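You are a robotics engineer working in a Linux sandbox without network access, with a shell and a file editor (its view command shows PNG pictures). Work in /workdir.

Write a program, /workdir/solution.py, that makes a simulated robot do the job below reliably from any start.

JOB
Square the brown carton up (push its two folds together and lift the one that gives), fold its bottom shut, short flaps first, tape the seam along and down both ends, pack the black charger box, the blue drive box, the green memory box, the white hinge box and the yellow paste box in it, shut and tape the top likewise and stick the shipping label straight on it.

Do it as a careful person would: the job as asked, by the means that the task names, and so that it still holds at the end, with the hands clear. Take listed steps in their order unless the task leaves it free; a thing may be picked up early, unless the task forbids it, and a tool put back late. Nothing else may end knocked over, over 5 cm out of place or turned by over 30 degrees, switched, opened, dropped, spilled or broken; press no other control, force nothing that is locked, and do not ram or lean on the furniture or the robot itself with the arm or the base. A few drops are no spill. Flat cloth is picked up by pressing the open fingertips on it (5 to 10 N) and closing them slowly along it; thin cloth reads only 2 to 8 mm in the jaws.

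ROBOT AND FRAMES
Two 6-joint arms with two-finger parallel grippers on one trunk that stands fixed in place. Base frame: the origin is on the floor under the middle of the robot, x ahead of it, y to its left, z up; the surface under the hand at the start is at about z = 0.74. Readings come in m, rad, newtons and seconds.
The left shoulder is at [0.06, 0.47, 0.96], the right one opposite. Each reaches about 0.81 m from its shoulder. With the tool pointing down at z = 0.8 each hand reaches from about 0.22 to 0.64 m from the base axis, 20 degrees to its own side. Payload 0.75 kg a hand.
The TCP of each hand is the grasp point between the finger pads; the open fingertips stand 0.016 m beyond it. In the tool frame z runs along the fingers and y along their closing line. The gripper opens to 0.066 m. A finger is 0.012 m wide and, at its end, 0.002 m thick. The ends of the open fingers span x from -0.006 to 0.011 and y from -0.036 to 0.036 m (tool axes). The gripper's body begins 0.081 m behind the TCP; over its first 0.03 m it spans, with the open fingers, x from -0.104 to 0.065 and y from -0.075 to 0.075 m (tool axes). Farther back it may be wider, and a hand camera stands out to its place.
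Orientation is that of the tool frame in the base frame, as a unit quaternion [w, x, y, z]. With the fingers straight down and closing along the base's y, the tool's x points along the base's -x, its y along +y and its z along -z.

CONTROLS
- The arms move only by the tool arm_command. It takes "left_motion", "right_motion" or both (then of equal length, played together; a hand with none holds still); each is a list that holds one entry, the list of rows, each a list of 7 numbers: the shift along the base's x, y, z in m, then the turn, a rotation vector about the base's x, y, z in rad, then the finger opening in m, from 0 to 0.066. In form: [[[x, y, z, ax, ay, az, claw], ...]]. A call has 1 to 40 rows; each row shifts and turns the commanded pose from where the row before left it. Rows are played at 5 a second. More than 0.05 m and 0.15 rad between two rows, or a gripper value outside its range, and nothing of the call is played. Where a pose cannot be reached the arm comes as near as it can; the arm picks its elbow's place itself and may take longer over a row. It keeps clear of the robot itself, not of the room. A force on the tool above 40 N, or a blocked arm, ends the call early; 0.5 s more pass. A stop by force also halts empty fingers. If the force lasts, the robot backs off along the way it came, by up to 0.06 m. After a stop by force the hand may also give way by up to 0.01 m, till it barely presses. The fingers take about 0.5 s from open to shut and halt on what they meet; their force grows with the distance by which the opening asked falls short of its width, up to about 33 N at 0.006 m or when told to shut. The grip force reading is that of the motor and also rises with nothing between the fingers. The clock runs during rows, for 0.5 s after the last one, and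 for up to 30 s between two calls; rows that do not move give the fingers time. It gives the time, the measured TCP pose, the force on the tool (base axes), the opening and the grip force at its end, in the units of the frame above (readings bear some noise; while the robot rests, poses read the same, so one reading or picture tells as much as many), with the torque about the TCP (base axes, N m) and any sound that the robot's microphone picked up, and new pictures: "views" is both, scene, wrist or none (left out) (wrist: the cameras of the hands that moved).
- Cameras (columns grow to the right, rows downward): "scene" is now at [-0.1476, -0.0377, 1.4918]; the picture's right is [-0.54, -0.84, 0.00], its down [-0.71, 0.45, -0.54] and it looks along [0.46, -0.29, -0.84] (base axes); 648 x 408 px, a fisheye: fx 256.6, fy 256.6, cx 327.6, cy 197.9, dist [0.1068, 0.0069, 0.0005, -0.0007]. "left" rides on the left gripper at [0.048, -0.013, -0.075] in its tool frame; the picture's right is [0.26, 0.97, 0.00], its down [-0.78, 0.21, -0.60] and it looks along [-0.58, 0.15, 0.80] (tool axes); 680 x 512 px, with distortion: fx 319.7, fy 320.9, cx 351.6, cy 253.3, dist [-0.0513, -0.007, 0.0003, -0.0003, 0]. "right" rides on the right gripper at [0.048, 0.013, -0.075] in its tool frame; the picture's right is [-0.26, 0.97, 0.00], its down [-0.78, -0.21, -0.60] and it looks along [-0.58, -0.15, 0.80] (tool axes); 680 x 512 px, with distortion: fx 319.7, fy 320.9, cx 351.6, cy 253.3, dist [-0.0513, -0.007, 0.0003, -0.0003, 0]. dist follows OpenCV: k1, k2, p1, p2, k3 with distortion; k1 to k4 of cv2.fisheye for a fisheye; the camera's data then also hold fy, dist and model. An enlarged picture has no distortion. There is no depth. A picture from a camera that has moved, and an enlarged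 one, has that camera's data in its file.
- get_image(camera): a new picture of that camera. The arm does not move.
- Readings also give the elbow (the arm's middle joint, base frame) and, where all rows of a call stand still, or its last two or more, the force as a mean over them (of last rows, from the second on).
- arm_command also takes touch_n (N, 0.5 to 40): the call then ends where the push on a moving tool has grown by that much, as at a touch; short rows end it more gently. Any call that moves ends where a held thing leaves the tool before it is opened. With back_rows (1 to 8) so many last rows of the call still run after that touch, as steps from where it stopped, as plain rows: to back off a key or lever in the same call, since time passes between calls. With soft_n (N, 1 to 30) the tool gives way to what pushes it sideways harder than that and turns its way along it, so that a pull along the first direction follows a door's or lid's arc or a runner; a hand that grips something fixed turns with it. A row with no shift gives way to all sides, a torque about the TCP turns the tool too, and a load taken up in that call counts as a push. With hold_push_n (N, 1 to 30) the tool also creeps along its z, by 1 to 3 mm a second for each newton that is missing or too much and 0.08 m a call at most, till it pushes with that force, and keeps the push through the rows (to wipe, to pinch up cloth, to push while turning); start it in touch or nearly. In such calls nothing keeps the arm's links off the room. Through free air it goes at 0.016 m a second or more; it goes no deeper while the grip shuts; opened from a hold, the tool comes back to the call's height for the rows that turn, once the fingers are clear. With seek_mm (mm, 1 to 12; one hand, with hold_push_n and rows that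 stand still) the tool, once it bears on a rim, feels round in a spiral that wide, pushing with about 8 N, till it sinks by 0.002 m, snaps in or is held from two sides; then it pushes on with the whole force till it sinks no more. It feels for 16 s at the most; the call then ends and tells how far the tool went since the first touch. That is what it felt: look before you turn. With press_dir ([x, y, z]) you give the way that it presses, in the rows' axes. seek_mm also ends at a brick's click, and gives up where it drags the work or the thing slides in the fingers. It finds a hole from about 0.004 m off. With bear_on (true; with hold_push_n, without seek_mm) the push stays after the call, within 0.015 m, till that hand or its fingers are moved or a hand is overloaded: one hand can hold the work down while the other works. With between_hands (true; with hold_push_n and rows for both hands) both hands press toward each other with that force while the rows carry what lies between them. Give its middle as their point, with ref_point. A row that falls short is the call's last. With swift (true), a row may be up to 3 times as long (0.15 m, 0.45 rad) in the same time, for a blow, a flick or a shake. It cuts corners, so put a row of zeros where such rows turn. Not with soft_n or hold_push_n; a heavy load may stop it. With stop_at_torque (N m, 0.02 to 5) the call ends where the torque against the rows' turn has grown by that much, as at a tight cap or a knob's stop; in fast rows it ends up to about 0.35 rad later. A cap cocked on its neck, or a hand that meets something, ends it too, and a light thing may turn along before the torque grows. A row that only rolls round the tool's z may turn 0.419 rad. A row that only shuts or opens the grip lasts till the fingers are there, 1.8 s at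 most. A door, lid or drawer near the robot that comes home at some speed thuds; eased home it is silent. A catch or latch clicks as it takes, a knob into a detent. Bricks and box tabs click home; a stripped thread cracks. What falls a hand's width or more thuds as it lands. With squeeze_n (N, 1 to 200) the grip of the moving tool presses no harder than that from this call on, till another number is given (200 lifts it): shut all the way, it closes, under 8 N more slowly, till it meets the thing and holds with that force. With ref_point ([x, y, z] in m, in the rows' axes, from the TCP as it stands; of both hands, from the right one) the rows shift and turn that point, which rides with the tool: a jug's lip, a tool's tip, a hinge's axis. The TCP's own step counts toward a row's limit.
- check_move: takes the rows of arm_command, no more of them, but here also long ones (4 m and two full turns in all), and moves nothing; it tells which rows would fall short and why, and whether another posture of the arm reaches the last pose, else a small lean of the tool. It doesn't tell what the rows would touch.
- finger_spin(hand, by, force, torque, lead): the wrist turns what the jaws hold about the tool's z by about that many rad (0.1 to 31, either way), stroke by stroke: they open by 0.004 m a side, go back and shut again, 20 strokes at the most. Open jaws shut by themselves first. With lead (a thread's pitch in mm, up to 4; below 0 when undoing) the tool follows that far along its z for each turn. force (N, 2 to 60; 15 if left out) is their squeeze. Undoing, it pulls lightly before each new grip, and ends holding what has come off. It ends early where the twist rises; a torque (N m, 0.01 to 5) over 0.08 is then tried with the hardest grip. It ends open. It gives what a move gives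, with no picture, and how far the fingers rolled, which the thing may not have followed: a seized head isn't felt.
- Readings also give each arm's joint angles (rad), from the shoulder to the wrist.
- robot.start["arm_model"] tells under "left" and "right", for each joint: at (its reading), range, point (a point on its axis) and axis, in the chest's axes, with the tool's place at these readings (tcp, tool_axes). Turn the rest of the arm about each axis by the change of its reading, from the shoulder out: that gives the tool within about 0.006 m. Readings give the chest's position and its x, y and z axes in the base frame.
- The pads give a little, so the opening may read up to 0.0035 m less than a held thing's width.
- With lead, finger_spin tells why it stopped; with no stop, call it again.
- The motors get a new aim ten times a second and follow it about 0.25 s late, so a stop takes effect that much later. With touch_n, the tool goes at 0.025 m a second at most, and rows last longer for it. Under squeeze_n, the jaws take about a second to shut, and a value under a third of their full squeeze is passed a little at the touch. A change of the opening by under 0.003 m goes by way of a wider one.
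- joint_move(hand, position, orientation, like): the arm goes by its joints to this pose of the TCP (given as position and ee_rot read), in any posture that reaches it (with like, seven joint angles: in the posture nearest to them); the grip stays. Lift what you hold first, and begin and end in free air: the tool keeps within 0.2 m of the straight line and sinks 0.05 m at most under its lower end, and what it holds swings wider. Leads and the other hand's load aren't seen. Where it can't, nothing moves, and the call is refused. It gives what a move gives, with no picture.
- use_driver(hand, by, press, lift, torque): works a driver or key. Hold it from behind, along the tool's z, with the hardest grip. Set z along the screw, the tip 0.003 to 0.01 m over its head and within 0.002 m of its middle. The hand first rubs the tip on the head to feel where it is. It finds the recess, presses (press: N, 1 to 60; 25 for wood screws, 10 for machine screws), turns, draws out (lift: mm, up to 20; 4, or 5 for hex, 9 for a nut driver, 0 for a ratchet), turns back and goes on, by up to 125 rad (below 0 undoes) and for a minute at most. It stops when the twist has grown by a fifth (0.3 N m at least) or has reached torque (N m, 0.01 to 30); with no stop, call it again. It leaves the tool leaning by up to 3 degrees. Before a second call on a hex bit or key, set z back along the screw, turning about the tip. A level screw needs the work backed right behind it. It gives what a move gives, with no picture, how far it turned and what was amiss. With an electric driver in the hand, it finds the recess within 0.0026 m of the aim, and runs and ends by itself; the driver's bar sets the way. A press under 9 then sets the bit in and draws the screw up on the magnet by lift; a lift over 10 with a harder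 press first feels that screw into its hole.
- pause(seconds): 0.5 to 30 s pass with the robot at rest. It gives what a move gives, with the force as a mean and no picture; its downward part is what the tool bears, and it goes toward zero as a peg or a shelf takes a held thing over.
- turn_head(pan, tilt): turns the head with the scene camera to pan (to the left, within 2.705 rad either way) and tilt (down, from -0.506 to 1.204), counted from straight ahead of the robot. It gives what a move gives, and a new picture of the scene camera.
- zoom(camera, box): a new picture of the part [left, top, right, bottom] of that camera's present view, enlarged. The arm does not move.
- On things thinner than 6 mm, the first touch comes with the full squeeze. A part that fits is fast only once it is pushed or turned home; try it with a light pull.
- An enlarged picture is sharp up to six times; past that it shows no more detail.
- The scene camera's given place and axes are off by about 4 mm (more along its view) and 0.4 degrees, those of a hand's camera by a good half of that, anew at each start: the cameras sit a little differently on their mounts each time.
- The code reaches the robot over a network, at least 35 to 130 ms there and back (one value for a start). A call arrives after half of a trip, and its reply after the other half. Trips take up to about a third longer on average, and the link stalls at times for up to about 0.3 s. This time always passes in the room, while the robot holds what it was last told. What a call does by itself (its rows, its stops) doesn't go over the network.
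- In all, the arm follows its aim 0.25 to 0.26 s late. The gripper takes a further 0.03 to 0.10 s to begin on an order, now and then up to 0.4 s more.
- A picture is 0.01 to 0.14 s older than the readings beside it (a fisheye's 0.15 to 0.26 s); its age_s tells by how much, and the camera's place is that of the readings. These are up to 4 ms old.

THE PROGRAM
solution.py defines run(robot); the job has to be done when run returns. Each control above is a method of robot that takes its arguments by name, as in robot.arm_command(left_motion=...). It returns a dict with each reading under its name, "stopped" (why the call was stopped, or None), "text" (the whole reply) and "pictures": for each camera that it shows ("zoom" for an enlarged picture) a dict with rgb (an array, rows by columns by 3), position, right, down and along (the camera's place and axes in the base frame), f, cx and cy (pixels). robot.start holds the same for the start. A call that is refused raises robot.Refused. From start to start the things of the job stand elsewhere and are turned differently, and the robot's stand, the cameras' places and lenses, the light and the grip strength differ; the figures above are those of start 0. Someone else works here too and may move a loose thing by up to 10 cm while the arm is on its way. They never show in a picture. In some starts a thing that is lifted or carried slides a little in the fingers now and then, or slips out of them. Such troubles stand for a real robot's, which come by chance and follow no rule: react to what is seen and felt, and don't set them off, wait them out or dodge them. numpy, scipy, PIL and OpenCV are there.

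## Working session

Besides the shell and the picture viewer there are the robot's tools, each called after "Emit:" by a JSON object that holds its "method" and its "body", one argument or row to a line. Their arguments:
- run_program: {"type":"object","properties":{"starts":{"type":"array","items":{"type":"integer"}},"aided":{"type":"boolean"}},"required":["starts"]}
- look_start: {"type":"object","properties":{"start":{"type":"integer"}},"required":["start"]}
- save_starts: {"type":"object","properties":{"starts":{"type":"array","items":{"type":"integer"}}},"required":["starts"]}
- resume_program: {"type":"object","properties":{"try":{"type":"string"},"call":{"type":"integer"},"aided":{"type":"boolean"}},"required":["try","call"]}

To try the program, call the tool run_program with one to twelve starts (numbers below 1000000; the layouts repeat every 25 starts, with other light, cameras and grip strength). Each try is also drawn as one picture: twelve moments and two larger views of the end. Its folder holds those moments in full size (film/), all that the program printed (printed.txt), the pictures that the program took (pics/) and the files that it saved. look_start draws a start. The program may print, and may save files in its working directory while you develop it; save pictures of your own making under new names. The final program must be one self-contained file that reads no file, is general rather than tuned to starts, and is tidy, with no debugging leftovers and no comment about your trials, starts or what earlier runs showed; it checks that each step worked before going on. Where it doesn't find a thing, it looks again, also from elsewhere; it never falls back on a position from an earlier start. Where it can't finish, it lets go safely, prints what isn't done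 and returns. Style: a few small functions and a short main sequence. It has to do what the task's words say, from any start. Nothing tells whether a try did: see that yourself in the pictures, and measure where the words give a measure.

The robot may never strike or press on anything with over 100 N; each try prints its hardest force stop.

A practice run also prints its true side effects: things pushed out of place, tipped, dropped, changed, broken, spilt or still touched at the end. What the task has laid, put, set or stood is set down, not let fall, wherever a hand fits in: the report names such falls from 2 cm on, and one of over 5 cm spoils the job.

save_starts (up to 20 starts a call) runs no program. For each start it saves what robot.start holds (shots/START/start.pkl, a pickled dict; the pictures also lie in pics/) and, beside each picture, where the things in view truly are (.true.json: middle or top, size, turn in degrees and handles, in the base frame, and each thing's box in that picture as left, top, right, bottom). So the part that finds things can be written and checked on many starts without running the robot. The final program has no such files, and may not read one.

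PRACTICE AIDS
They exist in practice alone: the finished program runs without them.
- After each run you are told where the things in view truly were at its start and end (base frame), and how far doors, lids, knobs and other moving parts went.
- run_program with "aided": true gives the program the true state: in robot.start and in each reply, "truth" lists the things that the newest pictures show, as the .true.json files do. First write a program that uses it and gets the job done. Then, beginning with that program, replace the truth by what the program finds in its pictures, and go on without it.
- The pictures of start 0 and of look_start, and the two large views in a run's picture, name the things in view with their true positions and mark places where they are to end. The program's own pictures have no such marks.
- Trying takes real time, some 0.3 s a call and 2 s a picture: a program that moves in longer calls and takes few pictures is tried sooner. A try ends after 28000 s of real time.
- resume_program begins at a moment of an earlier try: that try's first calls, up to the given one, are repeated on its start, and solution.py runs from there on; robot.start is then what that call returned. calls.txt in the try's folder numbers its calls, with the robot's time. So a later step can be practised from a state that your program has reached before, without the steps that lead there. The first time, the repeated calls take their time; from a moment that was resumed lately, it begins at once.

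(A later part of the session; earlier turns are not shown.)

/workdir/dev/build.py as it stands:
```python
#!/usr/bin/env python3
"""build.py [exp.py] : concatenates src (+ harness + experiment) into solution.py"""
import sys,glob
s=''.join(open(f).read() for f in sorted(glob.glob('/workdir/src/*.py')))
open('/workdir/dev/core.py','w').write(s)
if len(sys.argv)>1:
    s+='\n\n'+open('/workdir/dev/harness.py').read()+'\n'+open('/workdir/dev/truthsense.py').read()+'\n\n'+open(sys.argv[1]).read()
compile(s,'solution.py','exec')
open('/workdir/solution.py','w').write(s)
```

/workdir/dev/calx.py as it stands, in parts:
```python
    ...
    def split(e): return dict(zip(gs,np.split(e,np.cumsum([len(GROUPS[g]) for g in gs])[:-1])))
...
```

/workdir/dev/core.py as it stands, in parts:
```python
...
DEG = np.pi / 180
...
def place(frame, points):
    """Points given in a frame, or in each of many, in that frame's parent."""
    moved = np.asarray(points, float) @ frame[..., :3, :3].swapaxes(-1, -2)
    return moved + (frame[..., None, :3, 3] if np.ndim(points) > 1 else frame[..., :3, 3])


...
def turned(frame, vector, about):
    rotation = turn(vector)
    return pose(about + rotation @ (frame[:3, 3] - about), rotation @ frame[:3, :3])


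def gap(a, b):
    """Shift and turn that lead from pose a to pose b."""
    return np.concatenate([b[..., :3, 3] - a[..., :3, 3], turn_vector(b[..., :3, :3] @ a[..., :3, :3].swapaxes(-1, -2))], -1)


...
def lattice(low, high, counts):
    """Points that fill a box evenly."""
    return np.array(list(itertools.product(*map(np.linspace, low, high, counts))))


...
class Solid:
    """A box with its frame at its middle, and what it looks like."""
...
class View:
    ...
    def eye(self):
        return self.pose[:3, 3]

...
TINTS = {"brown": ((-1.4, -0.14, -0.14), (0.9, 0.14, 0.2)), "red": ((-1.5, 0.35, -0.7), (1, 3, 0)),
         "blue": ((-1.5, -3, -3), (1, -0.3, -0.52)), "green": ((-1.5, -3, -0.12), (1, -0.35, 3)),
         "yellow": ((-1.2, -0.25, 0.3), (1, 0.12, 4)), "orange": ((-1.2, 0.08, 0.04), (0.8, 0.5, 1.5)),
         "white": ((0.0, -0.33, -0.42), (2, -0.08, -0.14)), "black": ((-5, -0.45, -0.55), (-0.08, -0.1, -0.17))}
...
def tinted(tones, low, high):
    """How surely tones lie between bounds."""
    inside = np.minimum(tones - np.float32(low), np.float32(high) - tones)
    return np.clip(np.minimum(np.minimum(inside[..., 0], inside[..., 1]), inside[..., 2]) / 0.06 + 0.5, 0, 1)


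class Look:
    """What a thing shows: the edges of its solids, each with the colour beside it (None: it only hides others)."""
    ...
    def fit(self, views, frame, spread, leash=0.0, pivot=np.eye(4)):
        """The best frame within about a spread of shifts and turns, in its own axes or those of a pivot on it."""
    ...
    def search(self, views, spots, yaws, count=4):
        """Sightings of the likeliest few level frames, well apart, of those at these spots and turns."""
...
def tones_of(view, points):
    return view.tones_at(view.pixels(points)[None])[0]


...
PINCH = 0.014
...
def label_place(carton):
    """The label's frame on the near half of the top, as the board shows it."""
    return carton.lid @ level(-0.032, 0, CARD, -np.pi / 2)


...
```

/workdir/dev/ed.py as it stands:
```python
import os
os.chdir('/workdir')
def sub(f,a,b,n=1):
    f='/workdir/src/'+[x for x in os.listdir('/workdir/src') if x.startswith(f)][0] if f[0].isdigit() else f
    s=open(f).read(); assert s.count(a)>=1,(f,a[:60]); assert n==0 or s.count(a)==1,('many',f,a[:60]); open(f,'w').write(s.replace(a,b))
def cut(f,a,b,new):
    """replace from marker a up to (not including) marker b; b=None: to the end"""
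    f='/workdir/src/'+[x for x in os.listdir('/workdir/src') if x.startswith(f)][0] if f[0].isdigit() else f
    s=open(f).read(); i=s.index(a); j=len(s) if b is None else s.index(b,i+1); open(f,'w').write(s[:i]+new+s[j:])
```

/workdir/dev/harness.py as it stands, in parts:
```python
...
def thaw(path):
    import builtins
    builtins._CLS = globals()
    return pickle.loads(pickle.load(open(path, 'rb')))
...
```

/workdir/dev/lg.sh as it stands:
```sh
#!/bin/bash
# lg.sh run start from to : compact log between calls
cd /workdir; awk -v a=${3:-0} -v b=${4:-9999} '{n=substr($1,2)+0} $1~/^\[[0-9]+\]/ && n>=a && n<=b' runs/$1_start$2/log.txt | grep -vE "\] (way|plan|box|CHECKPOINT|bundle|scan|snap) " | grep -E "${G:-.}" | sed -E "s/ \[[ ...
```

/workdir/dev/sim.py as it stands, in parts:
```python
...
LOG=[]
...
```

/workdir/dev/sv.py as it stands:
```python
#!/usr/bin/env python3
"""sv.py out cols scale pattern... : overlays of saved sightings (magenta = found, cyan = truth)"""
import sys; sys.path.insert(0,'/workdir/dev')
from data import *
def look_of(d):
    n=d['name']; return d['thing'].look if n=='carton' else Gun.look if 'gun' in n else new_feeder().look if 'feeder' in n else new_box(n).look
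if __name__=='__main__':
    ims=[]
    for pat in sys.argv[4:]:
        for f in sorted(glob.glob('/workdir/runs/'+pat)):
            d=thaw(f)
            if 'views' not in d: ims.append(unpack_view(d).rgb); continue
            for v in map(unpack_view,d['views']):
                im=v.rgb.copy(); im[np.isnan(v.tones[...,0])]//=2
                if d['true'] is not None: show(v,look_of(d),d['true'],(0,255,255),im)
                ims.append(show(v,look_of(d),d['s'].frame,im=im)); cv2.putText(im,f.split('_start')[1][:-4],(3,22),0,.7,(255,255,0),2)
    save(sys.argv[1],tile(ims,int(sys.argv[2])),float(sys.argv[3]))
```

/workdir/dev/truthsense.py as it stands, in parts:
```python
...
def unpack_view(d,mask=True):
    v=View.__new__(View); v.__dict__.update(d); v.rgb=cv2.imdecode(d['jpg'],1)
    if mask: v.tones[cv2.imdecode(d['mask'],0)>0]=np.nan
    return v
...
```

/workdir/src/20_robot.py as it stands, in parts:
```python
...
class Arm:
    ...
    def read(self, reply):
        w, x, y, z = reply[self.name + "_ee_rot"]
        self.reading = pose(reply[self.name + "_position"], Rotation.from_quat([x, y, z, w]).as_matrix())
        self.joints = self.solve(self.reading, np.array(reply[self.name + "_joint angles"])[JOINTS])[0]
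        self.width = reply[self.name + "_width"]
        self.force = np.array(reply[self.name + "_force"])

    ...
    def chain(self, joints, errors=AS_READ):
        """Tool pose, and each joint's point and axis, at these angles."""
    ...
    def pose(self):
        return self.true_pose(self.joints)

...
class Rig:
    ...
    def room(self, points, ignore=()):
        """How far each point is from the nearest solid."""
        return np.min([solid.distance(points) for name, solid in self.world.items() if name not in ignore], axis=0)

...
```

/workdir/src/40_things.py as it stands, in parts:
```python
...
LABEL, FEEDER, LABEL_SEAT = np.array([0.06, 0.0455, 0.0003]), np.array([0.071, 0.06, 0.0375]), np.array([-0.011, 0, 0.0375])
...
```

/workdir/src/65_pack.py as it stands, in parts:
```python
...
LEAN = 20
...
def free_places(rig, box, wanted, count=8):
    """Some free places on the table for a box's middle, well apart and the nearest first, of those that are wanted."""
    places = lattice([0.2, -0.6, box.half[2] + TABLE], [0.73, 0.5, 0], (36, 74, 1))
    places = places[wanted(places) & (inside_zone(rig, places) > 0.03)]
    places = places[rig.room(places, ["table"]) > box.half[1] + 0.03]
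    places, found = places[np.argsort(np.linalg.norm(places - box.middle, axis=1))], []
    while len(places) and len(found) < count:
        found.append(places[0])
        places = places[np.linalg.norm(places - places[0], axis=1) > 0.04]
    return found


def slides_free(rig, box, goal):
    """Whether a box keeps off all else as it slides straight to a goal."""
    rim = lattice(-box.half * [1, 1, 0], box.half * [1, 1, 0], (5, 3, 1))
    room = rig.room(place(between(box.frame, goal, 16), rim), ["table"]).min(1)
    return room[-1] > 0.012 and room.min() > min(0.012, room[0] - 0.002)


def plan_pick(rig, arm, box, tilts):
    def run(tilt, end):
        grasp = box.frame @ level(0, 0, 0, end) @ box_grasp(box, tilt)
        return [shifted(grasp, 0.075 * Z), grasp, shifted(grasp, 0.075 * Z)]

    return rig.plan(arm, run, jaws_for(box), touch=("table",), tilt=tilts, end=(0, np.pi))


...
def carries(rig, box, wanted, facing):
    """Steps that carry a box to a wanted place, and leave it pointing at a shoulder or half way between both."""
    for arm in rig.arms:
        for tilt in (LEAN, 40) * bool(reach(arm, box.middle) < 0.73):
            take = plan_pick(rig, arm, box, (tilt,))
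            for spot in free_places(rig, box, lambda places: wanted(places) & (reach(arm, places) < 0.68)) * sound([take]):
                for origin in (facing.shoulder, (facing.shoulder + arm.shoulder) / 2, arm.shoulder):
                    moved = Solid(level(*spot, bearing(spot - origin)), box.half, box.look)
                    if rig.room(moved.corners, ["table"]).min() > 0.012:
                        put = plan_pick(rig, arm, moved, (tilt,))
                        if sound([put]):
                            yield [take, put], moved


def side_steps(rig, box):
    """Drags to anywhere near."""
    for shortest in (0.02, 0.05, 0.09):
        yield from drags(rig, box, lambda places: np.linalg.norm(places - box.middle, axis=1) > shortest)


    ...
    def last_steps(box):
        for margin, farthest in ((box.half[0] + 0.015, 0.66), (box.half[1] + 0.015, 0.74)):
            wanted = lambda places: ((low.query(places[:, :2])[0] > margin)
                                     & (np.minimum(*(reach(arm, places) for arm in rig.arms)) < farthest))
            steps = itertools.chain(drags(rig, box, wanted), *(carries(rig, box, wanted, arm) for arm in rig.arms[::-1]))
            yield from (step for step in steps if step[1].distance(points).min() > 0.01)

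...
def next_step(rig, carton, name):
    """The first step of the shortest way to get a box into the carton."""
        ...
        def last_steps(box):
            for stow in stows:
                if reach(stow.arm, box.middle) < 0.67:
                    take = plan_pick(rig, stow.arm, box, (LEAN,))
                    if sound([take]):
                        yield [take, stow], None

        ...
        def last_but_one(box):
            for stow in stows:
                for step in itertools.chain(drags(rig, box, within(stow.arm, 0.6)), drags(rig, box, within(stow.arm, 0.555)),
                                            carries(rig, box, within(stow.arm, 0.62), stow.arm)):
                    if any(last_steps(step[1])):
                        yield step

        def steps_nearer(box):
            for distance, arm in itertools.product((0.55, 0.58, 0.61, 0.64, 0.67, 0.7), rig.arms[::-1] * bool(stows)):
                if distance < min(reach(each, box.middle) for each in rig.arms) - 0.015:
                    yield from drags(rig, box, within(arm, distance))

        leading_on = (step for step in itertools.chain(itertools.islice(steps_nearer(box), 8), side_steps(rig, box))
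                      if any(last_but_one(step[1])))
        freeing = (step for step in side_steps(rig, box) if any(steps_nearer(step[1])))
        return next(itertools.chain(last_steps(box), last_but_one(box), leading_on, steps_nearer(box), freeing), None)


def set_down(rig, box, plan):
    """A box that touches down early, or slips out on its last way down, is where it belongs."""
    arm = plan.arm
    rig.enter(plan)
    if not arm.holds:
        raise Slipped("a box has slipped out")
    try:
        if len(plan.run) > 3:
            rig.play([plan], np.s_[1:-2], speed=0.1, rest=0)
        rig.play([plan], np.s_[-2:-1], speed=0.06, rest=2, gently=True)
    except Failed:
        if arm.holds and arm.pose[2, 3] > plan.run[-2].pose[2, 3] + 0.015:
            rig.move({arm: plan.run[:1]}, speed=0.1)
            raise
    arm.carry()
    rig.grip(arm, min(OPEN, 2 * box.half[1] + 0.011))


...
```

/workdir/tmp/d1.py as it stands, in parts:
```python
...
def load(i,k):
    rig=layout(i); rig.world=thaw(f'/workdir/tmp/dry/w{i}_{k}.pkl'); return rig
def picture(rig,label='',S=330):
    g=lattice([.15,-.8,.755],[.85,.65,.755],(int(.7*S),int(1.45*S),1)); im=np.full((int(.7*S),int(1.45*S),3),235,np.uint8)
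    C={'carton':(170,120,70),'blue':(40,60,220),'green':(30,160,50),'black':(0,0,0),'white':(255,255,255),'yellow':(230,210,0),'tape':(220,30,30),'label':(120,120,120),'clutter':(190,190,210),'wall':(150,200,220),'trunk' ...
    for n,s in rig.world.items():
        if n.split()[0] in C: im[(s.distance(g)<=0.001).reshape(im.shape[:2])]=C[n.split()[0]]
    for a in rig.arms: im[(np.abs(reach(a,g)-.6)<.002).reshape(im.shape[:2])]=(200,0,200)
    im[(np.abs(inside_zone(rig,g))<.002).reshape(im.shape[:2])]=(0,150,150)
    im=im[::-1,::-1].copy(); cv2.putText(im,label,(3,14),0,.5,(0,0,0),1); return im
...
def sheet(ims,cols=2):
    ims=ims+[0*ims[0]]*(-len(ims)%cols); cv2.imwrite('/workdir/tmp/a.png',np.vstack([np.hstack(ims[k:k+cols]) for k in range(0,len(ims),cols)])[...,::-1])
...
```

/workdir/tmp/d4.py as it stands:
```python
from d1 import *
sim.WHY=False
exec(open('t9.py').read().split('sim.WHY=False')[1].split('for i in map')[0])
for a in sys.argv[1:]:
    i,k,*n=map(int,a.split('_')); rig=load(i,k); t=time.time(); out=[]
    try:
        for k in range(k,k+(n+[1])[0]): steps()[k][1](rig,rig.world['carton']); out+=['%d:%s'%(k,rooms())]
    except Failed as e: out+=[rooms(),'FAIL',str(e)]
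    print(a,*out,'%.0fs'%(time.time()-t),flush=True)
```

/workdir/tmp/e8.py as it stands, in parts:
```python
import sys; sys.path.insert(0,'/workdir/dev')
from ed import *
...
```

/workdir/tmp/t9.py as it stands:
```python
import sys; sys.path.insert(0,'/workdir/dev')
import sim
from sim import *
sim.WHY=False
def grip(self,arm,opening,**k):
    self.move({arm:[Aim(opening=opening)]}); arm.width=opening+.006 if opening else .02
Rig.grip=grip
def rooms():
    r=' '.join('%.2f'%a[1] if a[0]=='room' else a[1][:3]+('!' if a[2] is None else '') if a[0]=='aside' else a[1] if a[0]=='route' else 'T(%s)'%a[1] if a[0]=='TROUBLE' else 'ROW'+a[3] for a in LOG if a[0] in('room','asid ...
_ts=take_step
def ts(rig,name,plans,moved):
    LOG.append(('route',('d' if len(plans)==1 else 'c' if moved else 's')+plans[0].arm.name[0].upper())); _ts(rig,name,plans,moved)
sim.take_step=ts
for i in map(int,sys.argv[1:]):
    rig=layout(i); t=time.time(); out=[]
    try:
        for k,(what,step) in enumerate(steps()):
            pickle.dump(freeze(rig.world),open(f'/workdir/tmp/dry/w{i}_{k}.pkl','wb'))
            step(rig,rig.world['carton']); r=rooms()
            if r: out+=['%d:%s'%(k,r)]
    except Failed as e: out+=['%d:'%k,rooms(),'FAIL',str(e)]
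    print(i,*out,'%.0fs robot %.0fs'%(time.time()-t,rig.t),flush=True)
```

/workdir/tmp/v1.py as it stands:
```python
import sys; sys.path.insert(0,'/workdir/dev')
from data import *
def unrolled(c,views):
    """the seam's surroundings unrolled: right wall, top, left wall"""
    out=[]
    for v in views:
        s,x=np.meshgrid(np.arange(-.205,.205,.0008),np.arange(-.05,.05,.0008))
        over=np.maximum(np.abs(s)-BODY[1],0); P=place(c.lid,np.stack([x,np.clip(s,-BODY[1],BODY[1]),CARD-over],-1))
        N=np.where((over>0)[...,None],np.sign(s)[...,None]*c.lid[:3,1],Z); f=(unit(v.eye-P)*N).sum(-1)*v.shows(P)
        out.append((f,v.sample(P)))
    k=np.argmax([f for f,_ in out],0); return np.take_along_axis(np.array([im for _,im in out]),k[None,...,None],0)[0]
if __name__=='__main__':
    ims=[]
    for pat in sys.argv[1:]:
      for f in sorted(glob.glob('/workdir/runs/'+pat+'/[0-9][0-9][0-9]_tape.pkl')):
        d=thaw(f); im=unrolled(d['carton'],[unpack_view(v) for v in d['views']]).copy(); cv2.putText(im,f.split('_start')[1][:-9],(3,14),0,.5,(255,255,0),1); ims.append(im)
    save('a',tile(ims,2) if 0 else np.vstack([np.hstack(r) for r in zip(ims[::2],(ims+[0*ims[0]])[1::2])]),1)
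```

```bash
cd /workdir/tmp; cat > d5.py <<'E'
from d1 import *
sim.WHY=False
rig=load(22,12); name='white hinge box'; c=rig.world['carton']
for k in range(4):
    t=time.time(); p,m=next_step(rig,c,name); print(len(p),p[0].arm.name,'%.2f'%p[0].score,m and m.middle,p[0].choice,'%.0fs'%(time.time()-t),p[0].postures[[0,3,-1]].round(2)); rig.world[name]=m
print(rig.left.limits)
sheet([picture(rig,S=600)],1)
E
python3 d5.py
```

```text
1 left 0.06 [0.715 0.304 0.754] {'point': array([0.   , 0.   , 0.014]), 'extra': np.int64(2), 'swing': np.int64(-36)} 21s [[ 0.24  1.11  0.68  0.62  0.85 -1.  ]
 [ 0.24  1.2   0.67  0.67  0.78 -1.06]
 [ 0.12  1.07  0.68  0.51  1.02 -1.01]]
1 left 0.72 [0.669 0.319 0.754] {'point': array([0.   , 0.   , 0.014]), 'extra': 5, 'swing': -18} 13s [[ 0.18  0.91  1.03  0.4   0.63 -0.64]
 [ 0.18  0.99  1.04  0.46  0.54 -0.71]
 [ 0.19  0.83  1.1   0.21  0.82 -0.48]]
1 left 0.96 [0.639 0.319 0.754] {'point': array([0.   , 0.   , 0.014]), 'extra': 5, 'swing': 0} 2s [[ 0.24  0.81  1.14  0.    0.76 -0.01]
 [ 0.24  0.89  1.16  0.    0.66 -0.01]
 [ 0.26  0.78  1.15 -0.    0.9   0.01]]
1 left 0.96 [0.669 0.319 0.754] {'point': array([0.   , 0.   , 0.014]), 'extra': 5, 'swing': 0} 1s [[ 0.26  0.78  1.15 -0.    0.9   0.01]
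 [ 0.26  0.86  1.18 -0.    0.8   0.01]
 [ 0.24  0.81  1.14  0.    0.76 -0.01]]
[[-3.054 -1.815  0.035 -3.054 -1.833 -3.054]
 [ 3.054  1.222  3.107  3.054  2.199  3.054]]
```

View /workdir/tmp/a.png

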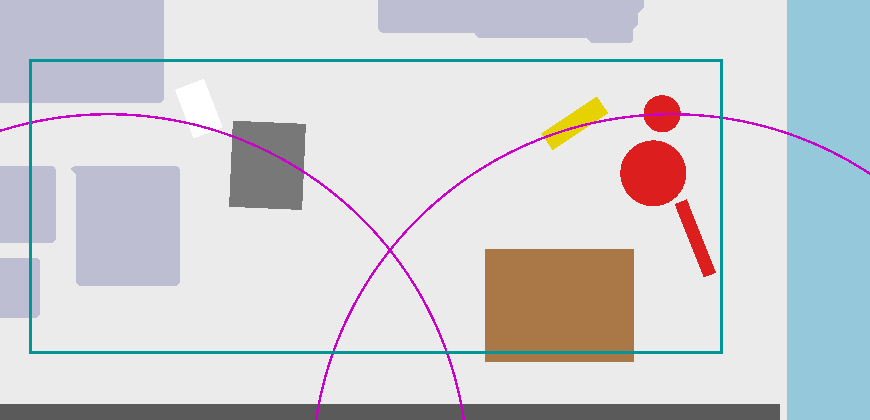

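```bash
cd /workdir/tmp; cat > d5.py <<'E'
from d1 import *
rig=load(22,12); name='white hinge box'; box=rig.world.pop(name); L=rig.left
for xy in ((.715,.304),(.669,.319),(.639,.319),(.62,.34),(.62,.37),(.64,.35)):
    m=Solid(pose([*xy,.754],box.frame[:3,:3]),box.half); o=[]
    for t in (0,10,20,30,40,50): p=plan_pick(rig,L,m,(t,)); o+=['%d:%.2f %s'%(t,p.score,LOG[-1][5].split('@')[0])]
    print(xy,'%.3f'%rig.room(m.corners,['table']).min(),*o)
E
python3 d5.py
```

```text
(0.715, 0.304) 0.036 0:-4.41 reach 10:-3.06 reach 20:-1.28 reach 30:-0.49 body/label 40:-0.87 body/label 50:-0.96 body/label
(0.669, 0.319) 0.019 0:-1.53 reach 10:-0.18 reach 20:0.04 end/label 30:-0.26 end/label 40:-0.64 body/label 50:-1.17 body/label
(0.639, 0.319) 0.017 0:-0.20 end/label 10:-0.21 end/label 20:-0.37 end/label 30:-0.49 end/label 40:-0.64 body/label 50:-1.24 body/label
(0.62, 0.34) 0.005 0:0.55 q2 10:0.57 end/label 20:0.34 body/label 30:-0.10 body/label 40:-0.64 body/label 50:-1.08 body/label
(0.62, 0.37) -0.001 0:0.67 q2 10:0.66 end/clutt 20:0.43 end/clutt 30:0.21 end/clutt 40:0.04 body/label 50:-0.18 end/clutt
(0.64, 0.35) 0.010 0:0.31 q2 10:0.68 body/label 20:0.33 body/label 30:-0.10 body/label 40:-0.52 body/label 50:-0.73 body/label
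```

```bash
cd /workdir; cat > tmp/e9.py <<'E'
import sys; sys.path.insert(0,'/workdir/dev')
from ed import *
cut('65','        leading_on = ','def set_down','''        def earlier_steps():
            tried, ways = [box.middle], [(None, box)]
            for first, there in itertools.islice(ways, 12):
                for step in itertools.chain(itertools.islice(steps_nearer(there), 8), side_steps(rig, there)):
                    if np.linalg.norm(tried - step[1].middle, axis=1).min() > 0.012:
                        if any(last_but_one(step[1])):
                            yield first or step
                        tried.append(step[1].middle)
                        ways.append((first or step, step[1]))

        return next(itertools.chain(last_steps(box), last_but_one(box), earlier_steps(), steps_nearer(box)), None)


''')
sub('65','box.half[1] + 0.03]','box.half[1] + 0.02]')
sub('65','return room[-1] > 0.012 and room.min() > min(0.012, room[0] - 0.002)','return room[-1] > 0.009 and room.min() > min(0.009, room[0] - 0.002)')
sub('65','for tilt in (LEAN, 40) * bool','for tilt in (LEAN, 8, 40) * bool')
sub('65','''    for shortest in (0.02, 0.05, 0.09):''','''    for shortest in (0.02, 0.04, 0.08):''')
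E
python3 tmp/e9.py; cd tmp; sed -i 's/sim.WHY=False/sim.WHY=False/' d4.py; python3 d4.py 22_12 & python3 d4.py 23_9 6_9 14_9; wait
```

```text
23_9 9:dL cL sR 4s
6_9 9:dL cL sR 4s
14_9 9:dL cL sR 4s
22_12 12:dL ROWdrag ROWdrag ROWdrag ROWdrag ROWdrag ROWdrag ROWdrag ROWdrag ROWdrag ROWdrag ROWdrag ROWdrag ROWdrag ROWdrag dL cL sR 18s
```

```bash
cd /workdir; ls runs/070_start10 | grep -E "label|step1[67]" ; python3 dev/sv.py a 4 0.45 '070_start10/s*label*' '070_start10/s*step1[67]*'; python3 tmp/v1.py '070*'; cp tmp/a.png tmp/b.png;  python3 dev/sv.py a 4 0.45 '070_start10/s*label*' '070_start10/s*step1[67]*'
```

```text
454_see83_label.pkl
457_see84_label.pkl
463_label.pkl
472_label.pkl
473_step16.pkl
479_step17.pkl
s463_label.png
s472_label.png
s473_step16.png
s479_step17.pngTraceback (most recent call last):
  File "/workdir/dev/sv.py", line 11, in <module>
    d=thaw(f)
  File "core", line 2257, in thaw
_pickle.UnpicklingError: A load persistent id instruction was encountered, but no persistent_load function was specified.
Traceback (most recent call last):
  File "/workdir/dev/sv.py", line 11, in <module>
    d=thaw(f)
  File "core", line 2257, in thaw
_pickle.UnpicklingError: A load persistent id instruction was encountered, but no persistent_load function was specified.
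```

View /workdir/tmp/a.png

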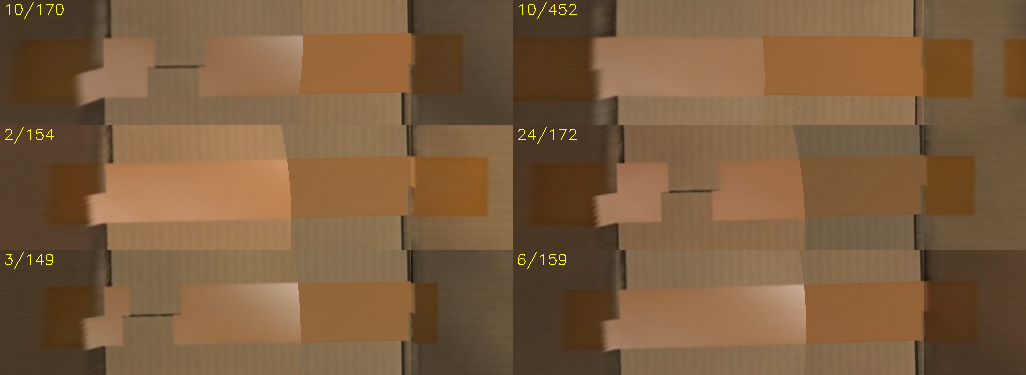

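View /workdir/tmp/b.png

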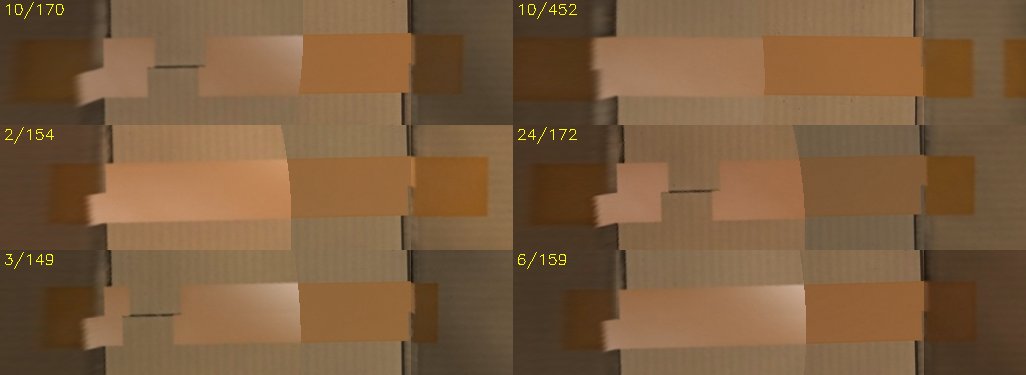

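```bash
cd /workdir; cat dev/mont.py | head -14; python3 dev/mont.py tmp/a.png 4 0.45 runs/070_start10/s*label*.png runs/070_start10/s*step1[67]*.png; G="." W=200 dev/lg.sh 070 10 453 480 | head -40
```

```text
#!/usr/bin/env python3
"""mont.py out cols scale files..."""
import sys,cv2,numpy as np,os
out,cols,sc=sys.argv[1],int(sys.argv[2]),float(sys.argv[3])
ims=[]
for f in sys.argv[4:]:
    im=cv2.imread(f); im=cv2.resize(im,None,fx=sc,fy=sc,interpolation=cv2.INTER_AREA if sc<1 else cv2.INTER_CUBIC)
    cv2.putText(im,os.path.basename(f)[:-4],(3,14),0,0.5,(0,255,255),1); ims.append(im)
H=max(i.shape[0] for i in ims); W=max(i.shape[1] for i in ims)
rows=(len(ims)+cols-1)//cols
M=np.zeros((rows*H,cols*W,3),np.uint8)
for k,i in enumerate(ims): M[k//cols*H:k//cols*H+i.shape[0],k%cols*W:k%cols*W+i.shape[1]]=i
cv2.imwrite(out,M)
[453] STEP 16 stick the label on
[454] SEE label h .47 .78 moved -0 -0 0 1.2 err 2 -0 0 .1
[455] t1214 L p[.46 .026 .859] e[-2 -1 2] F[-1 4 2] w21.9 
[457] SEE label lh .48 .76 moved -2 -1 0 .2 err 0 -1 0 .2
[458] t1216 L p[.501 .029 .824] e[0 0 2] F[-3 5 2] w21.9 
[459] t1218 L p[.503 .03 .83 ] e[2 0 8] F[-4 5 6] w.3 
[460] t1223 L p[.491 .029 .964] e[0 0 2] F[1 0 -2] w.2 
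[461] SEE carton h .07 .40 moved 0 -0 0 .3 err -5 -0 0 .3 lean .0 {ltf: 90.0, ftf: 90.2, lw: 89.3, lbf: 89.7}
[462] t1228 L p[.349 -.191 .948] e[-1 0 3] F[0 4 2] w.2 
[464] t1232 L p[.343 -.18 .86 ] e[0 1 2] F[0 2 4] w.2 
[465] t1236 R p[.393 -.263 .923] e[2 -1 -1] F[-4 -2 1] w40.2 
[466] t1238 R p[.392 -.264 .862] e[0 -2 -2] F[-1 -2 4] w40.2 
[467] t1240 L p[.343 -.18 .863] e[0 0 1] F[2 -5 -4] w8.8 
[468] t1242 L p[.329 -.154 .865] e[1 0 2] F[3 -4 -2] w8.8 
[469] t1244 L p[.314 -.128 .926] e[1 1 1] F[2 -5 -2] w8.8 
[470] t1246 R p[.393 -.263 .913] e[1 -1 -1] F[0 0 -1] w40.0 
[471] t1252 L p[.345 .497 1.121] e[-1 0 2] F[2 0 3] w65.7 
[473] STEP 17 rub it on
[474] t1253 R p[.398 -.272 .902] e[2 -1 -2] F[1 1 1] w62.2 
[475] t1260 R p[.352 -.195 .902] e[1 -1 -2] F[0 0 -3] w62.2 
[476] t1262 R p[.399 -.273 .903] e[2 -2 -1] F[3 2 0] w20.1 
[477] t1269 R p[.352 -.196 .902] e[1 -2 -2] F[0 -1 -2] w20.1 
[478] t1272 R p[.347 -.505 1.116] e[1 -3 -3] F[2 0 1] w66.1 
```

View /workdir/tmp/a.png

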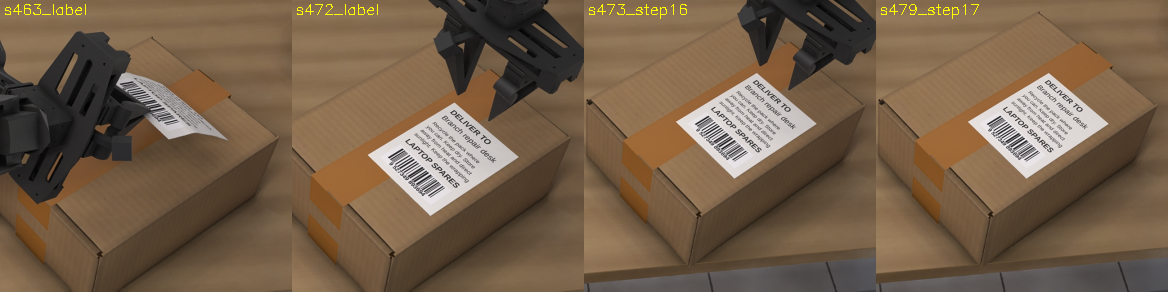

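```bash
cd /workdir; G="SEE yel|TROUBLE|STEP 11" W=120 dev/lg.sh 070 10 310 360; grep -h "SEE" runs/070_start*/log.txt | awk '{for(i=1;i<=NF;i++) if($i=="moved"){d=sqrt($(i+1)^2+$(i+2)^2); if(d>22) print}}' | cut -c1-90 | head -30
cat > tmp/v3.py <<'E'
import sys; sys.path.insert(0,'/workdir/dev')
from data import *
d='/workdir/runs/070_start10/'; rig=thaw(d+'ck_473.pkl'); c=rig.world['carton']; F=label_place(c)
for f in ('463_label.pkl','479_step17.pkl'):
    v=unpack_view(thaw(d+f))
    for up,dx in ((.09,.013),(0,0)):
        P=place(F@pose([dx,0,up])@turned(np.eye(4),(28 if up else 0)*DEG*Y,np.array([PINCH-LABEL[0],0,0])),lattice([0,-.04,0],[.055,.04,0],(10,14,1)))
        w=tinted(tones_of(v,P),*TINTS['white']); print(f,up,np.isfinite(w).mean(),np.nanmean(w))
    s=Look([(Solid(pose(),LABEL),'white')],.01).fit([v],F,[.012,.012,0,0,0,.1]); print(s[:2],gap(F,s.frame))
E
python3 dev/build.py; python3 tmp/v3.py
```

```text
[313] SEE yellow r .09 .41 moved 55 21 0 3.3 err 1 -2 0 .4
[316] SEE yellow r .44 .71 moved -0 1 0 .3 err 1 -1 0 .1
[320] SEE yellow r .09 .40 moved 75 105 0 69.8 err 18 67 0 69.4
[323] SEE yellow r .32 .65 moved -17 -67 0 70.2 err 1 -0 0 .7
[323] TROUBLE the yellow paste box is no longer where it was
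[330] SEE yellow h .49 .72 moved -1 -0 0 .4 err 0 -0 0 .4
[332] SEE yellow r .44 .71 moved 2 0 0 .1 err 2 -0 0 .3
[336] SEE yellow r .08 .38 moved 85 90 0 87.6 err 24 51 0 87.2
[339] SEE yellow r .28 .63 moved -23 -52 0 92.0 err 1 -1 0 .8
[339] TROUBLE the yellow paste box is no longer where it was
[346] SEE yellow h .50 .72 moved -2 0 0 .2 err -0 -1 0 .6
[348] SEE yellow r .44 .72 moved 2 0 0 .2 err 1 -1 0 .4
[352] SEE yellow r .44 .69 moved -1 -2 0 .4 err 1 -0 0 .2
[355] SEE yellow r .35 .69 moved 0 1 0 .3 err 1 0 0 .6
[48] SEE black l 0.28 0.57 moved 1 -23 0 8.3 err 1 -4 0 0.8
[162] SEE carton h 0.09 0.42 moved 37 0 0 15.4 err -1 -2 0 0.7 lean 0.0 {'fbf': 90.2, 'rbf
[250] SEE carton h 0.12 0.50 moved 5 23 0 0.4 err -1 -1 0 1.2 lean 0.0 {'rtf': 0.0, 'btf':
[292] SEE yellow r 0.18 0.56 moved 50 36 0 0.8 err 2 -1 0 1.7
[306] SEE yellow r 0.11 0.45 moved 55 38 0 3.2 err 3 1 0 3.6
[313] SEE yellow r 0.09 0.41 moved 55 21 0 3.3 err 1 -2 0 0.4
[320] SEE yellow r 0.09 0.40 moved 75 105 0 69.8 err 18 67 0 69.4
[323] SEE yellow r 0.32 0.65 moved -17 -67 0 70.2 err 1 -0 0 0.7
[336] SEE yellow r 0.08 0.38 moved 85 90 0 87.6 err 24 51 0 87.2
[339] SEE yellow r 0.28 0.63 moved -23 -52 0 92.0 err 1 -1 0 0.8
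[109] SEE held h 0.04 0.23 moved -54 -49 21 22.1 err 31 36 -34 19.3
[115] SEE held h 0.03 0.22 moved -58 -55 26 24.1 err 21 40 -24 17.5
[126] SEE held h 0.20 0.48 moved -77 -80 40 36.3 err 8 -10 -11 5.3
[130] SEE carton h 0.07 0.42 moved -48 -39 0 8.0 err 2 -1 0 0.0 lean 0.0 {'fbf': 38.5, 'rb
[143] SEE carton lh 0.05 0.32 moved 32 -92 0 0.2 err 46 -72 0 7.1 lean 0.0 {'lbf': 89.0, '
[144] SEE held h 0.02 0.21 moved -58 -76 24 28.6 err 13 14 -30 13.5
[132] SEE held h 0.15 0.40 moved 27 10 -11 8.0 err 6 1 -4 3.3
[407] SEE black l 0.20 0.45 moved -44 2 0 1.4 err -7 2 0 0.6
[414] SEE black l 0.28 0.54 moved -44 2 0 0.8 err -11 2 0 0.4
[421] SEE black l 0.25 0.48 moved -27 1 0 4.0 err -2 2 0 0.4
[428] SEE black l 0.24 0.60 moved -59 13 0 3.0 err 0 2 0 0.6
[141] SEE carton h 0.10 0.43 moved 29 -2 0 11.2 err -2 -0 0 1.1 lean 0.0 {'fbf': 90.1, 'rb
[151] SEE carton h 0.09 0.40 moved 26 -1 0 10.1 err -1 -2 0 1.5 lean 0.0 {'fbf': 90.2, 'rb
463_label.pkl 0.09 1.0 0.47974402
463_label.pkl 0 0.9142857142857143 0.23774177
(np.float32(0.08909934), np.float64(0.2914057413736979)) [ 0.03  -0.001  0.     0.     0.    -0.   ]
479_step17.pkl 0.09 1.0 0.0
479_step17.pkl 0 1.0 0.97792774
(np.float32(0.67881525), np.float64(0.7853242590072307)) [-0.002  0.002  0.     0.     0.    -0.001]
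```

```bash
cd /workdir; G="." W=130 dev/lg.sh 070 10 284 320; grep -E "^\[(28[5-9]|29.|30.|31.)\] plan plan_drag" runs/070_start10/log.txt | cut -c1-150 | tail -4; G="." W=130 dev/lg.sh 070 24 401 414
```

```text
[284] STEP 11 pack the yellow paste box
[285] SEE carton h .12 .48 moved -0 0 0 .0 err -1 -1 0 1.2 lean .0 {rtf: .0, btf: .4, ftf: .2, rw: 88.1, rbf: 89.8, bw: 91.9, ltf:
[286] SEE yellow h .39 .68 moved -1 -0 0 .2 err -1 -0 0 .2
[287] t761 R p[.643 -.357 .825] e[-3 -2 -2] F[-6 -2 2] w15.9 
[288] SEE yellow r .46 .72 moved 2 0 0 .3 err 1 -0 0 .4
[289] t763 R p[.643 -.356 .78 ] e[-4 -2 -4] F[-6 -1 2] w15.9 
[290] t765 R p[.648 -.355 .78 ] e[0 -1 10] F[-6 -2 13] w15.9 
[291] t768 R p[.608 -.393 .831] e[-1 -4 1] F[3 0 -2] w15.9 
[292] SEE yellow r .18 .56 moved 50 36 0 .8 err 2 -1 0 1.7
[293] t773 R p[.344 -.506 1.117] e[-3 -4 -2] F[3 1 2] w66.2 
[294] t778 R p[.65 -.357 .827] e[-3 -3 0] F[-7 -1 0] w15.5 
[295] SEE yellow r .46 .72 moved -1 -0 0 1.2 err 1 -1 0 .5
[296] t780 R p[.65 -.358 .782] e[-2 -3 -2] F[0 0 2] w15.5 
[297] t782 R p[.653 -.357 .78 ] e[1 -3 11] F[-7 -2 12] w15.5 
[298] t785 R p[.632 -.363 .829] e[-2 -4 -1] F[1 0 -1] w15.5 
[299] SEE yellow r .38 .70 moved 21 6 0 1.2 err 1 -1 0 .4
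[300] t789 R p[.345 -.505 1.118] e[-1 -3 -2] F[4 0 2] w65.9 
[301] t795 R p[.653 -.356 .826] e[-1 -2 -1] F[-4 -1 0] w16.0 
[302] SEE yellow r .44 .71 moved -0 -0 0 .0 err 1 -1 0 .5
[303] t797 R p[.652 -.356 .783] e[-3 -2 -1] F[1 1 1] w16.0 
[304] t799 R p[.655 -.355 .78 ] e[1 -2 11] F[-5 -1 11] w15.9 
[305] t802 R p[.605 -.393 .829] e[-2 -4 -1] F[0 0 -2] w16.0 
[306] SEE yellow r .11 .45 moved 55 38 0 3.2 err 3 1 0 3.6
[307] t807 R p[.344 -.505 1.118] e[-2 -3 -2] F[3 1 2] w66.1 
[308] t812 R p[.656 -.355 .825] e[-2 -2 -2] F[-6 -2 1] w16.3 
[309] SEE yellow r .44 .71 moved -2 -1 0 3.1 err 1 0 0 .5
[310] t814 R p[.655 -.356 .783] e[-1 -3 0] F[2 0 1] w16.3 
[311] t817 R p[.658 -.355 .78 ] e[2 -3 11] F[-6 -2 13] w16.2 
[312] t820 R p[.602 -.376 .829] e[-2 -4 -2] F[-1 0 -2] w16.3 
[313] SEE yellow r .09 .41 moved 55 21 0 3.3 err 1 -2 0 .4
[314] t825 R p[.344 -.505 1.117] e[-2 -3 -2] F[3 1 2] w66.2 
[315] t831 R p[.656 -.356 .825] e[-2 -1 -2] F[-7 -1 1] w16.2 
[316] SEE yellow r .44 .71 moved -0 1 0 .3 err 1 -1 0 .1
[317] t832 R p[.655 -.356 .781] e[-3 -2 -3] F[-1 -1 2] w16.2 
[318] t835 R p[.659 -.355 .78 ] e[1 -2 11] F[-9 -1 14] w16.2 
[319] t838 R p[.605 -.391 .829] e[-2 -3 -2] F[0 0 -2] w16.2 
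[320] SEE yellow r .09 .40 moved 75 105 0 69.8 err 18 67 0 69.4
[314] plan plan_drag.<locals>.run right 0.7351 {'extra': 5, 'swing': 0, 'point': array([0.   , 0.   , 0.011])}
[314] plan plan_drag.<locals>.run right 0.7351 {'extra': 5, 'swing': 0, 'point': array([0.   , 0.   , 0.011])}
[314] plan plan_drag.<locals>.run right 0.7351 {'extra': 5, 'swing': 0, 'point': array([0.   , 0.   , 0.011])}
[314] plan plan_drag.<locals>.run right 0.7351 {'extra': 5, 'swing': 0, 'point': array([0.   , 0.   , 0.011])}
[401] SEE black h .18 .52 moved 1 1 0 .2 err -0 3 0 .2
[402] t1098 L p[.221 .082 .843] e[-1 -1 1] F[-2 3 1] w39.0 
[403] SEE black l .21 .48 moved 0 -1 0 .5 err 0 2 0 .3
[404] t1100 L p[.222 .081 .798] e[-1 0 0] F[0 0 1] w39.0 
[405] t1102 L p[.223 .08 .794] e[0 -1 10] F[0 7 21] w39.1 
[406] t1105 L p[.266 .078 .846] e[1 -1 2] F[0 0 -4] w39.0 
[407] SEE black l .20 .45 moved -44 2 0 1.4 err -7 2 0 .6
[408] t1112 L p[.345 .499 1.118] e[0 0 0] F[2 0 2] w66.0 
[409] t1119 L p[.22 .081 .841] e[-1 -1 0] F[-2 4 1] w39.2 
[410] SEE black l .18 .46 moved 8 0 0 .6 err 1 2 0 .0
[411] t1121 L p[.228 .083 .799] e[-1 1 1] F[0 0 1] w39.2 
[412] t1124 L p[.228 .082 .794] e[0 1 10] F[-1 6 19] w38.1 
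[413] t1127 L p[.272 .081 .845] e[0 1 1] F[0 0 -3] w38.8 
[414] SEE black l .28 .54 moved -44 2 0 .8 err -11 2 0 .4
```

```bash
cd /workdir; cat > tmp/f2.py <<'E'
import re,glob,sys,numpy as np
for d in sorted(glob.glob('/workdir/runs/%s_start*'%sys.argv[1])):
    L=[l for l in open(d+'/log.txt').read().split('\n') if re.match(r'\[\d+\] (t\d+ |SEE|plan plan_drag)',l)]
    pl=None
    for k,l in enumerate(L):
        if 'plan_drag' in l: pl=l
        m=re.match(r'\[(\d+)\] SEE (\w+) (\w+) \S+ \S+ moved (\S+) (\S+) \S+ (\S+) err (\S+) (\S+)',l)
        if m and m.group(2) in('blue','green','black','white','yellow') and k>3 and all(' t' in x[:8] for x in L[k-3:k]):
            P=[re.search(r'([LR]) p\[([^\]]*)\] e\[([^\]]*)\] r\S+ F\[([^\]]*)\] w(\S+)',x) for x in L[k-2:k]]
            if not all(P): continue
            (a,e,F),(b,_,_)=[[np.array(p.group(j).split(),float) for j in (2,3,4)] for p in P]
            if b[2]-a[2]>.065 or b[2]-a[2]<.03: continue
            sh=np.array([.06,.47 if P[0].group(1)=='L' else -.47]); r=a[:2]-sh; R=np.linalg.norm(r); u=r/R; mv=(b-a)[:2]*1000; miss=np.array([float(m.group(4))-float(m.group(7)),float(m.group(5))-float(m.group(8))])
            print(d.split('t')[-1],m.group(1),m.group(2)[:3],P[0].group(1),'R%.2f'%R,'out%.0f side%.0f'%(mv@u,u[0]*mv[1]-u[1]*mv[0]),'e%d F%d'%(e[2],F[2]),'lag%.0f'%(-miss@mv/np.linalg.norm(mv)),'turn',m.group(6))
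E
python3 tmp/f2.py 070
```

```text
10 48 bla L R0.52 out-70 side43 e8 F11 lag19 turn 8.3
10 55 bla L R0.47 out-18 side13 e8 F14 lag6 turn 3.6
10 207 blu L R0.53 out55 side-79 e7 F11 lag8 turn 2.1
10 232 gre R R0.67 out-90 side5 e13 F8 lag-2 turn 0.6
10 271 whi R R0.66 out-67 side17 e13 F10 lag-0 turn 1.7
10 292 yel R R0.60 out-47 side-30 e10 F13 lag60 turn 0.8
10 299 yel R R0.60 out-22 side-2 e11 F12 lag21 turn 1.2
10 306 yel R R0.61 out-56 side-28 e11 F11 lag64 turn 3.2
10 313 yel R R0.61 out-59 side-10 e11 F13 lag59 turn 3.3
10 320 yel R R0.61 out-60 side-25 e11 F14 lag69 turn 69.8
10 336 yel R R0.62 out-62 side-28 e11 F11 lag72 turn 87.6
10 352 yel R R0.62 out-63 side-13 e11 F9 lag-3 turn 0.4
2 190 blu L R0.46 out47 side-91 e8 F19 lag5 turn 0.4
2 215 gre L R0.56 out15 side-98 e8 F11 lag8 turn 2.3
2 241 bla L R0.30 out100 side-133 e9 F36 lag9 turn 12.8
2 262 whi R R0.65 out-59 side-10 e13 F12 lag-1 turn 0.5
24 48 whi R R0.56 out18 side-7 e9 F13 lag4 turn 0.7
24 55 yel R R0.53 out29 side-82 e8 F11 lag4 turn 0.4
24 218 blu L R0.46 out37 side-61 e10 F15 lag7 turn 2.8
24 225 blu L R0.52 out4 side-8 e8 F9 lag5 turn 0.3
24 232 blu L R0.53 out3 side-4 e8 F10 lag6 turn 0.0
24 239 blu L R0.52 out2 side-3 e8 F10 lag5 turn 0.1
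24 246 blu L R0.52 out2 side-5 e9 F10 lag5 turn 0.0
24 253 blu L R0.53 out-1 side-3 e9 F9 lag6 turn 0.1
24 264 blu L R0.52 out3 side-4 e8 F11 lag3 turn 0.3
24 271 blu L R0.53 out-1 side-4 e9 F12 lag5 turn 0.5
24 278 blu L R0.53 out-3 side-5 e9 F10 lag5 turn 0.0
24 285 blu L R0.53 out-2 side-1 e9 F11 lag3 turn 0.3
24 292 blu L R0.53 out-1 side-2 e8 F12 lag5 turn 0.4
24 299 blu L R0.53 out-1 side-4 e9 F12 lag4 turn 0.1
24 310 blu L R0.53 out-0 side-4 e8 F13 lag3 turn 0.1
24 317 blu L R0.53 out-1 side-3 e8 F12 lag4 turn 0.2
24 324 blu L R0.53 out-1 side-0 e9 F12 lag6 turn 0.1
24 331 blu L R0.53 out-2 side-4 e9 F12 lag6 turn 0.2
24 338 blu L R0.53 out-3 side-3 e9 F10 lag6 turn 0.1
24 345 blu L R0.53 out-2 side-2 e9 F10 lag4 turn 0.2
24 356 blu L R0.53 out-0 side-4 e8 F14 lag3 turn 0.0
24 381 gre R R0.67 out-80 side-18 e14 F8 lag-3 turn 0.1
24 407 bla L R0.42 out18 side39 e10 F21 lag37 turn 1.4
24 414 bla L R0.42 out18 side40 e10 F19 lag33 turn 0.8
24 421 bla L R0.43 out16 side41 e10 F18 lag25 turn 4.0
24 428 bla L R0.43 out45 side58 e8 F16 lag60 turn 3.0
24 435 bla L R0.44 out4 side18 e8 F13 lag15 turn 0.4
24 442 bla L R0.44 out11 side9 e8 F12 lag16 turn 0.1
24 453 bla L R0.44 out5 side13 e8 F18 lag9 turn 0.6
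24 460 bla L R0.44 out1 side11 e9 F19 lag10 turn 0.1
24 467 bla L R0.44 out1 side12 e9 F16 lag9 turn 0.7
24 474 bla L R0.44 out1 side12 e9 F18 lag9 turn 0.1
24 481 bla L R0.44 out-0 side11 e9 F16 lag10 turn 0.1
24 488 bla L R0.44 out-0 side11 e9 F16 lag10 turn 0.5
24 499 bla L R0.44 out3 side10 e9 F20 lag9 turn 1.0
24 506 bla L R0.44 out-1 side11 e9 F18 lag9 turn 1.1
24 513 bla L R0.44 out0 side8 e9 F18 lag9 turn 0.5
24 520 bla L R0.44 out-1 side10 e9 F17 lag9 turn 0.1
24 527 bla L R0.44 out0 side10 e9 F15 lag8 turn 0.6
24 534 bla L R0.44 out2 side10 e9 F14 lag9 turn 1.2
24 545 bla L R0.44 out-1 side10 e9 F20 lag8 turn 0.3
24 552 bla L R0.44 out-3 side10 e9 F16 lag8 turn 0.8
24 559 bla L R0.44 out-1 side9 e9 F15 lag7 turn 0.3
24 566 bla L R0.44 out-2 side7 e9 F15 lag7 turn 0.6
24 573 bla L R0.44 out0 side8 e9 F13 lag7 turn 0.0
24 580 bla L R0.44 out1 side9 e9 F12 lag6 turn 0.4
3 185 blu L R0.52 out57 side-39 e8 F14 lag6 turn 0.0
3 210 gre R R0.68 out-83 side36 e13 F8 lag-4 turn 0.2
```

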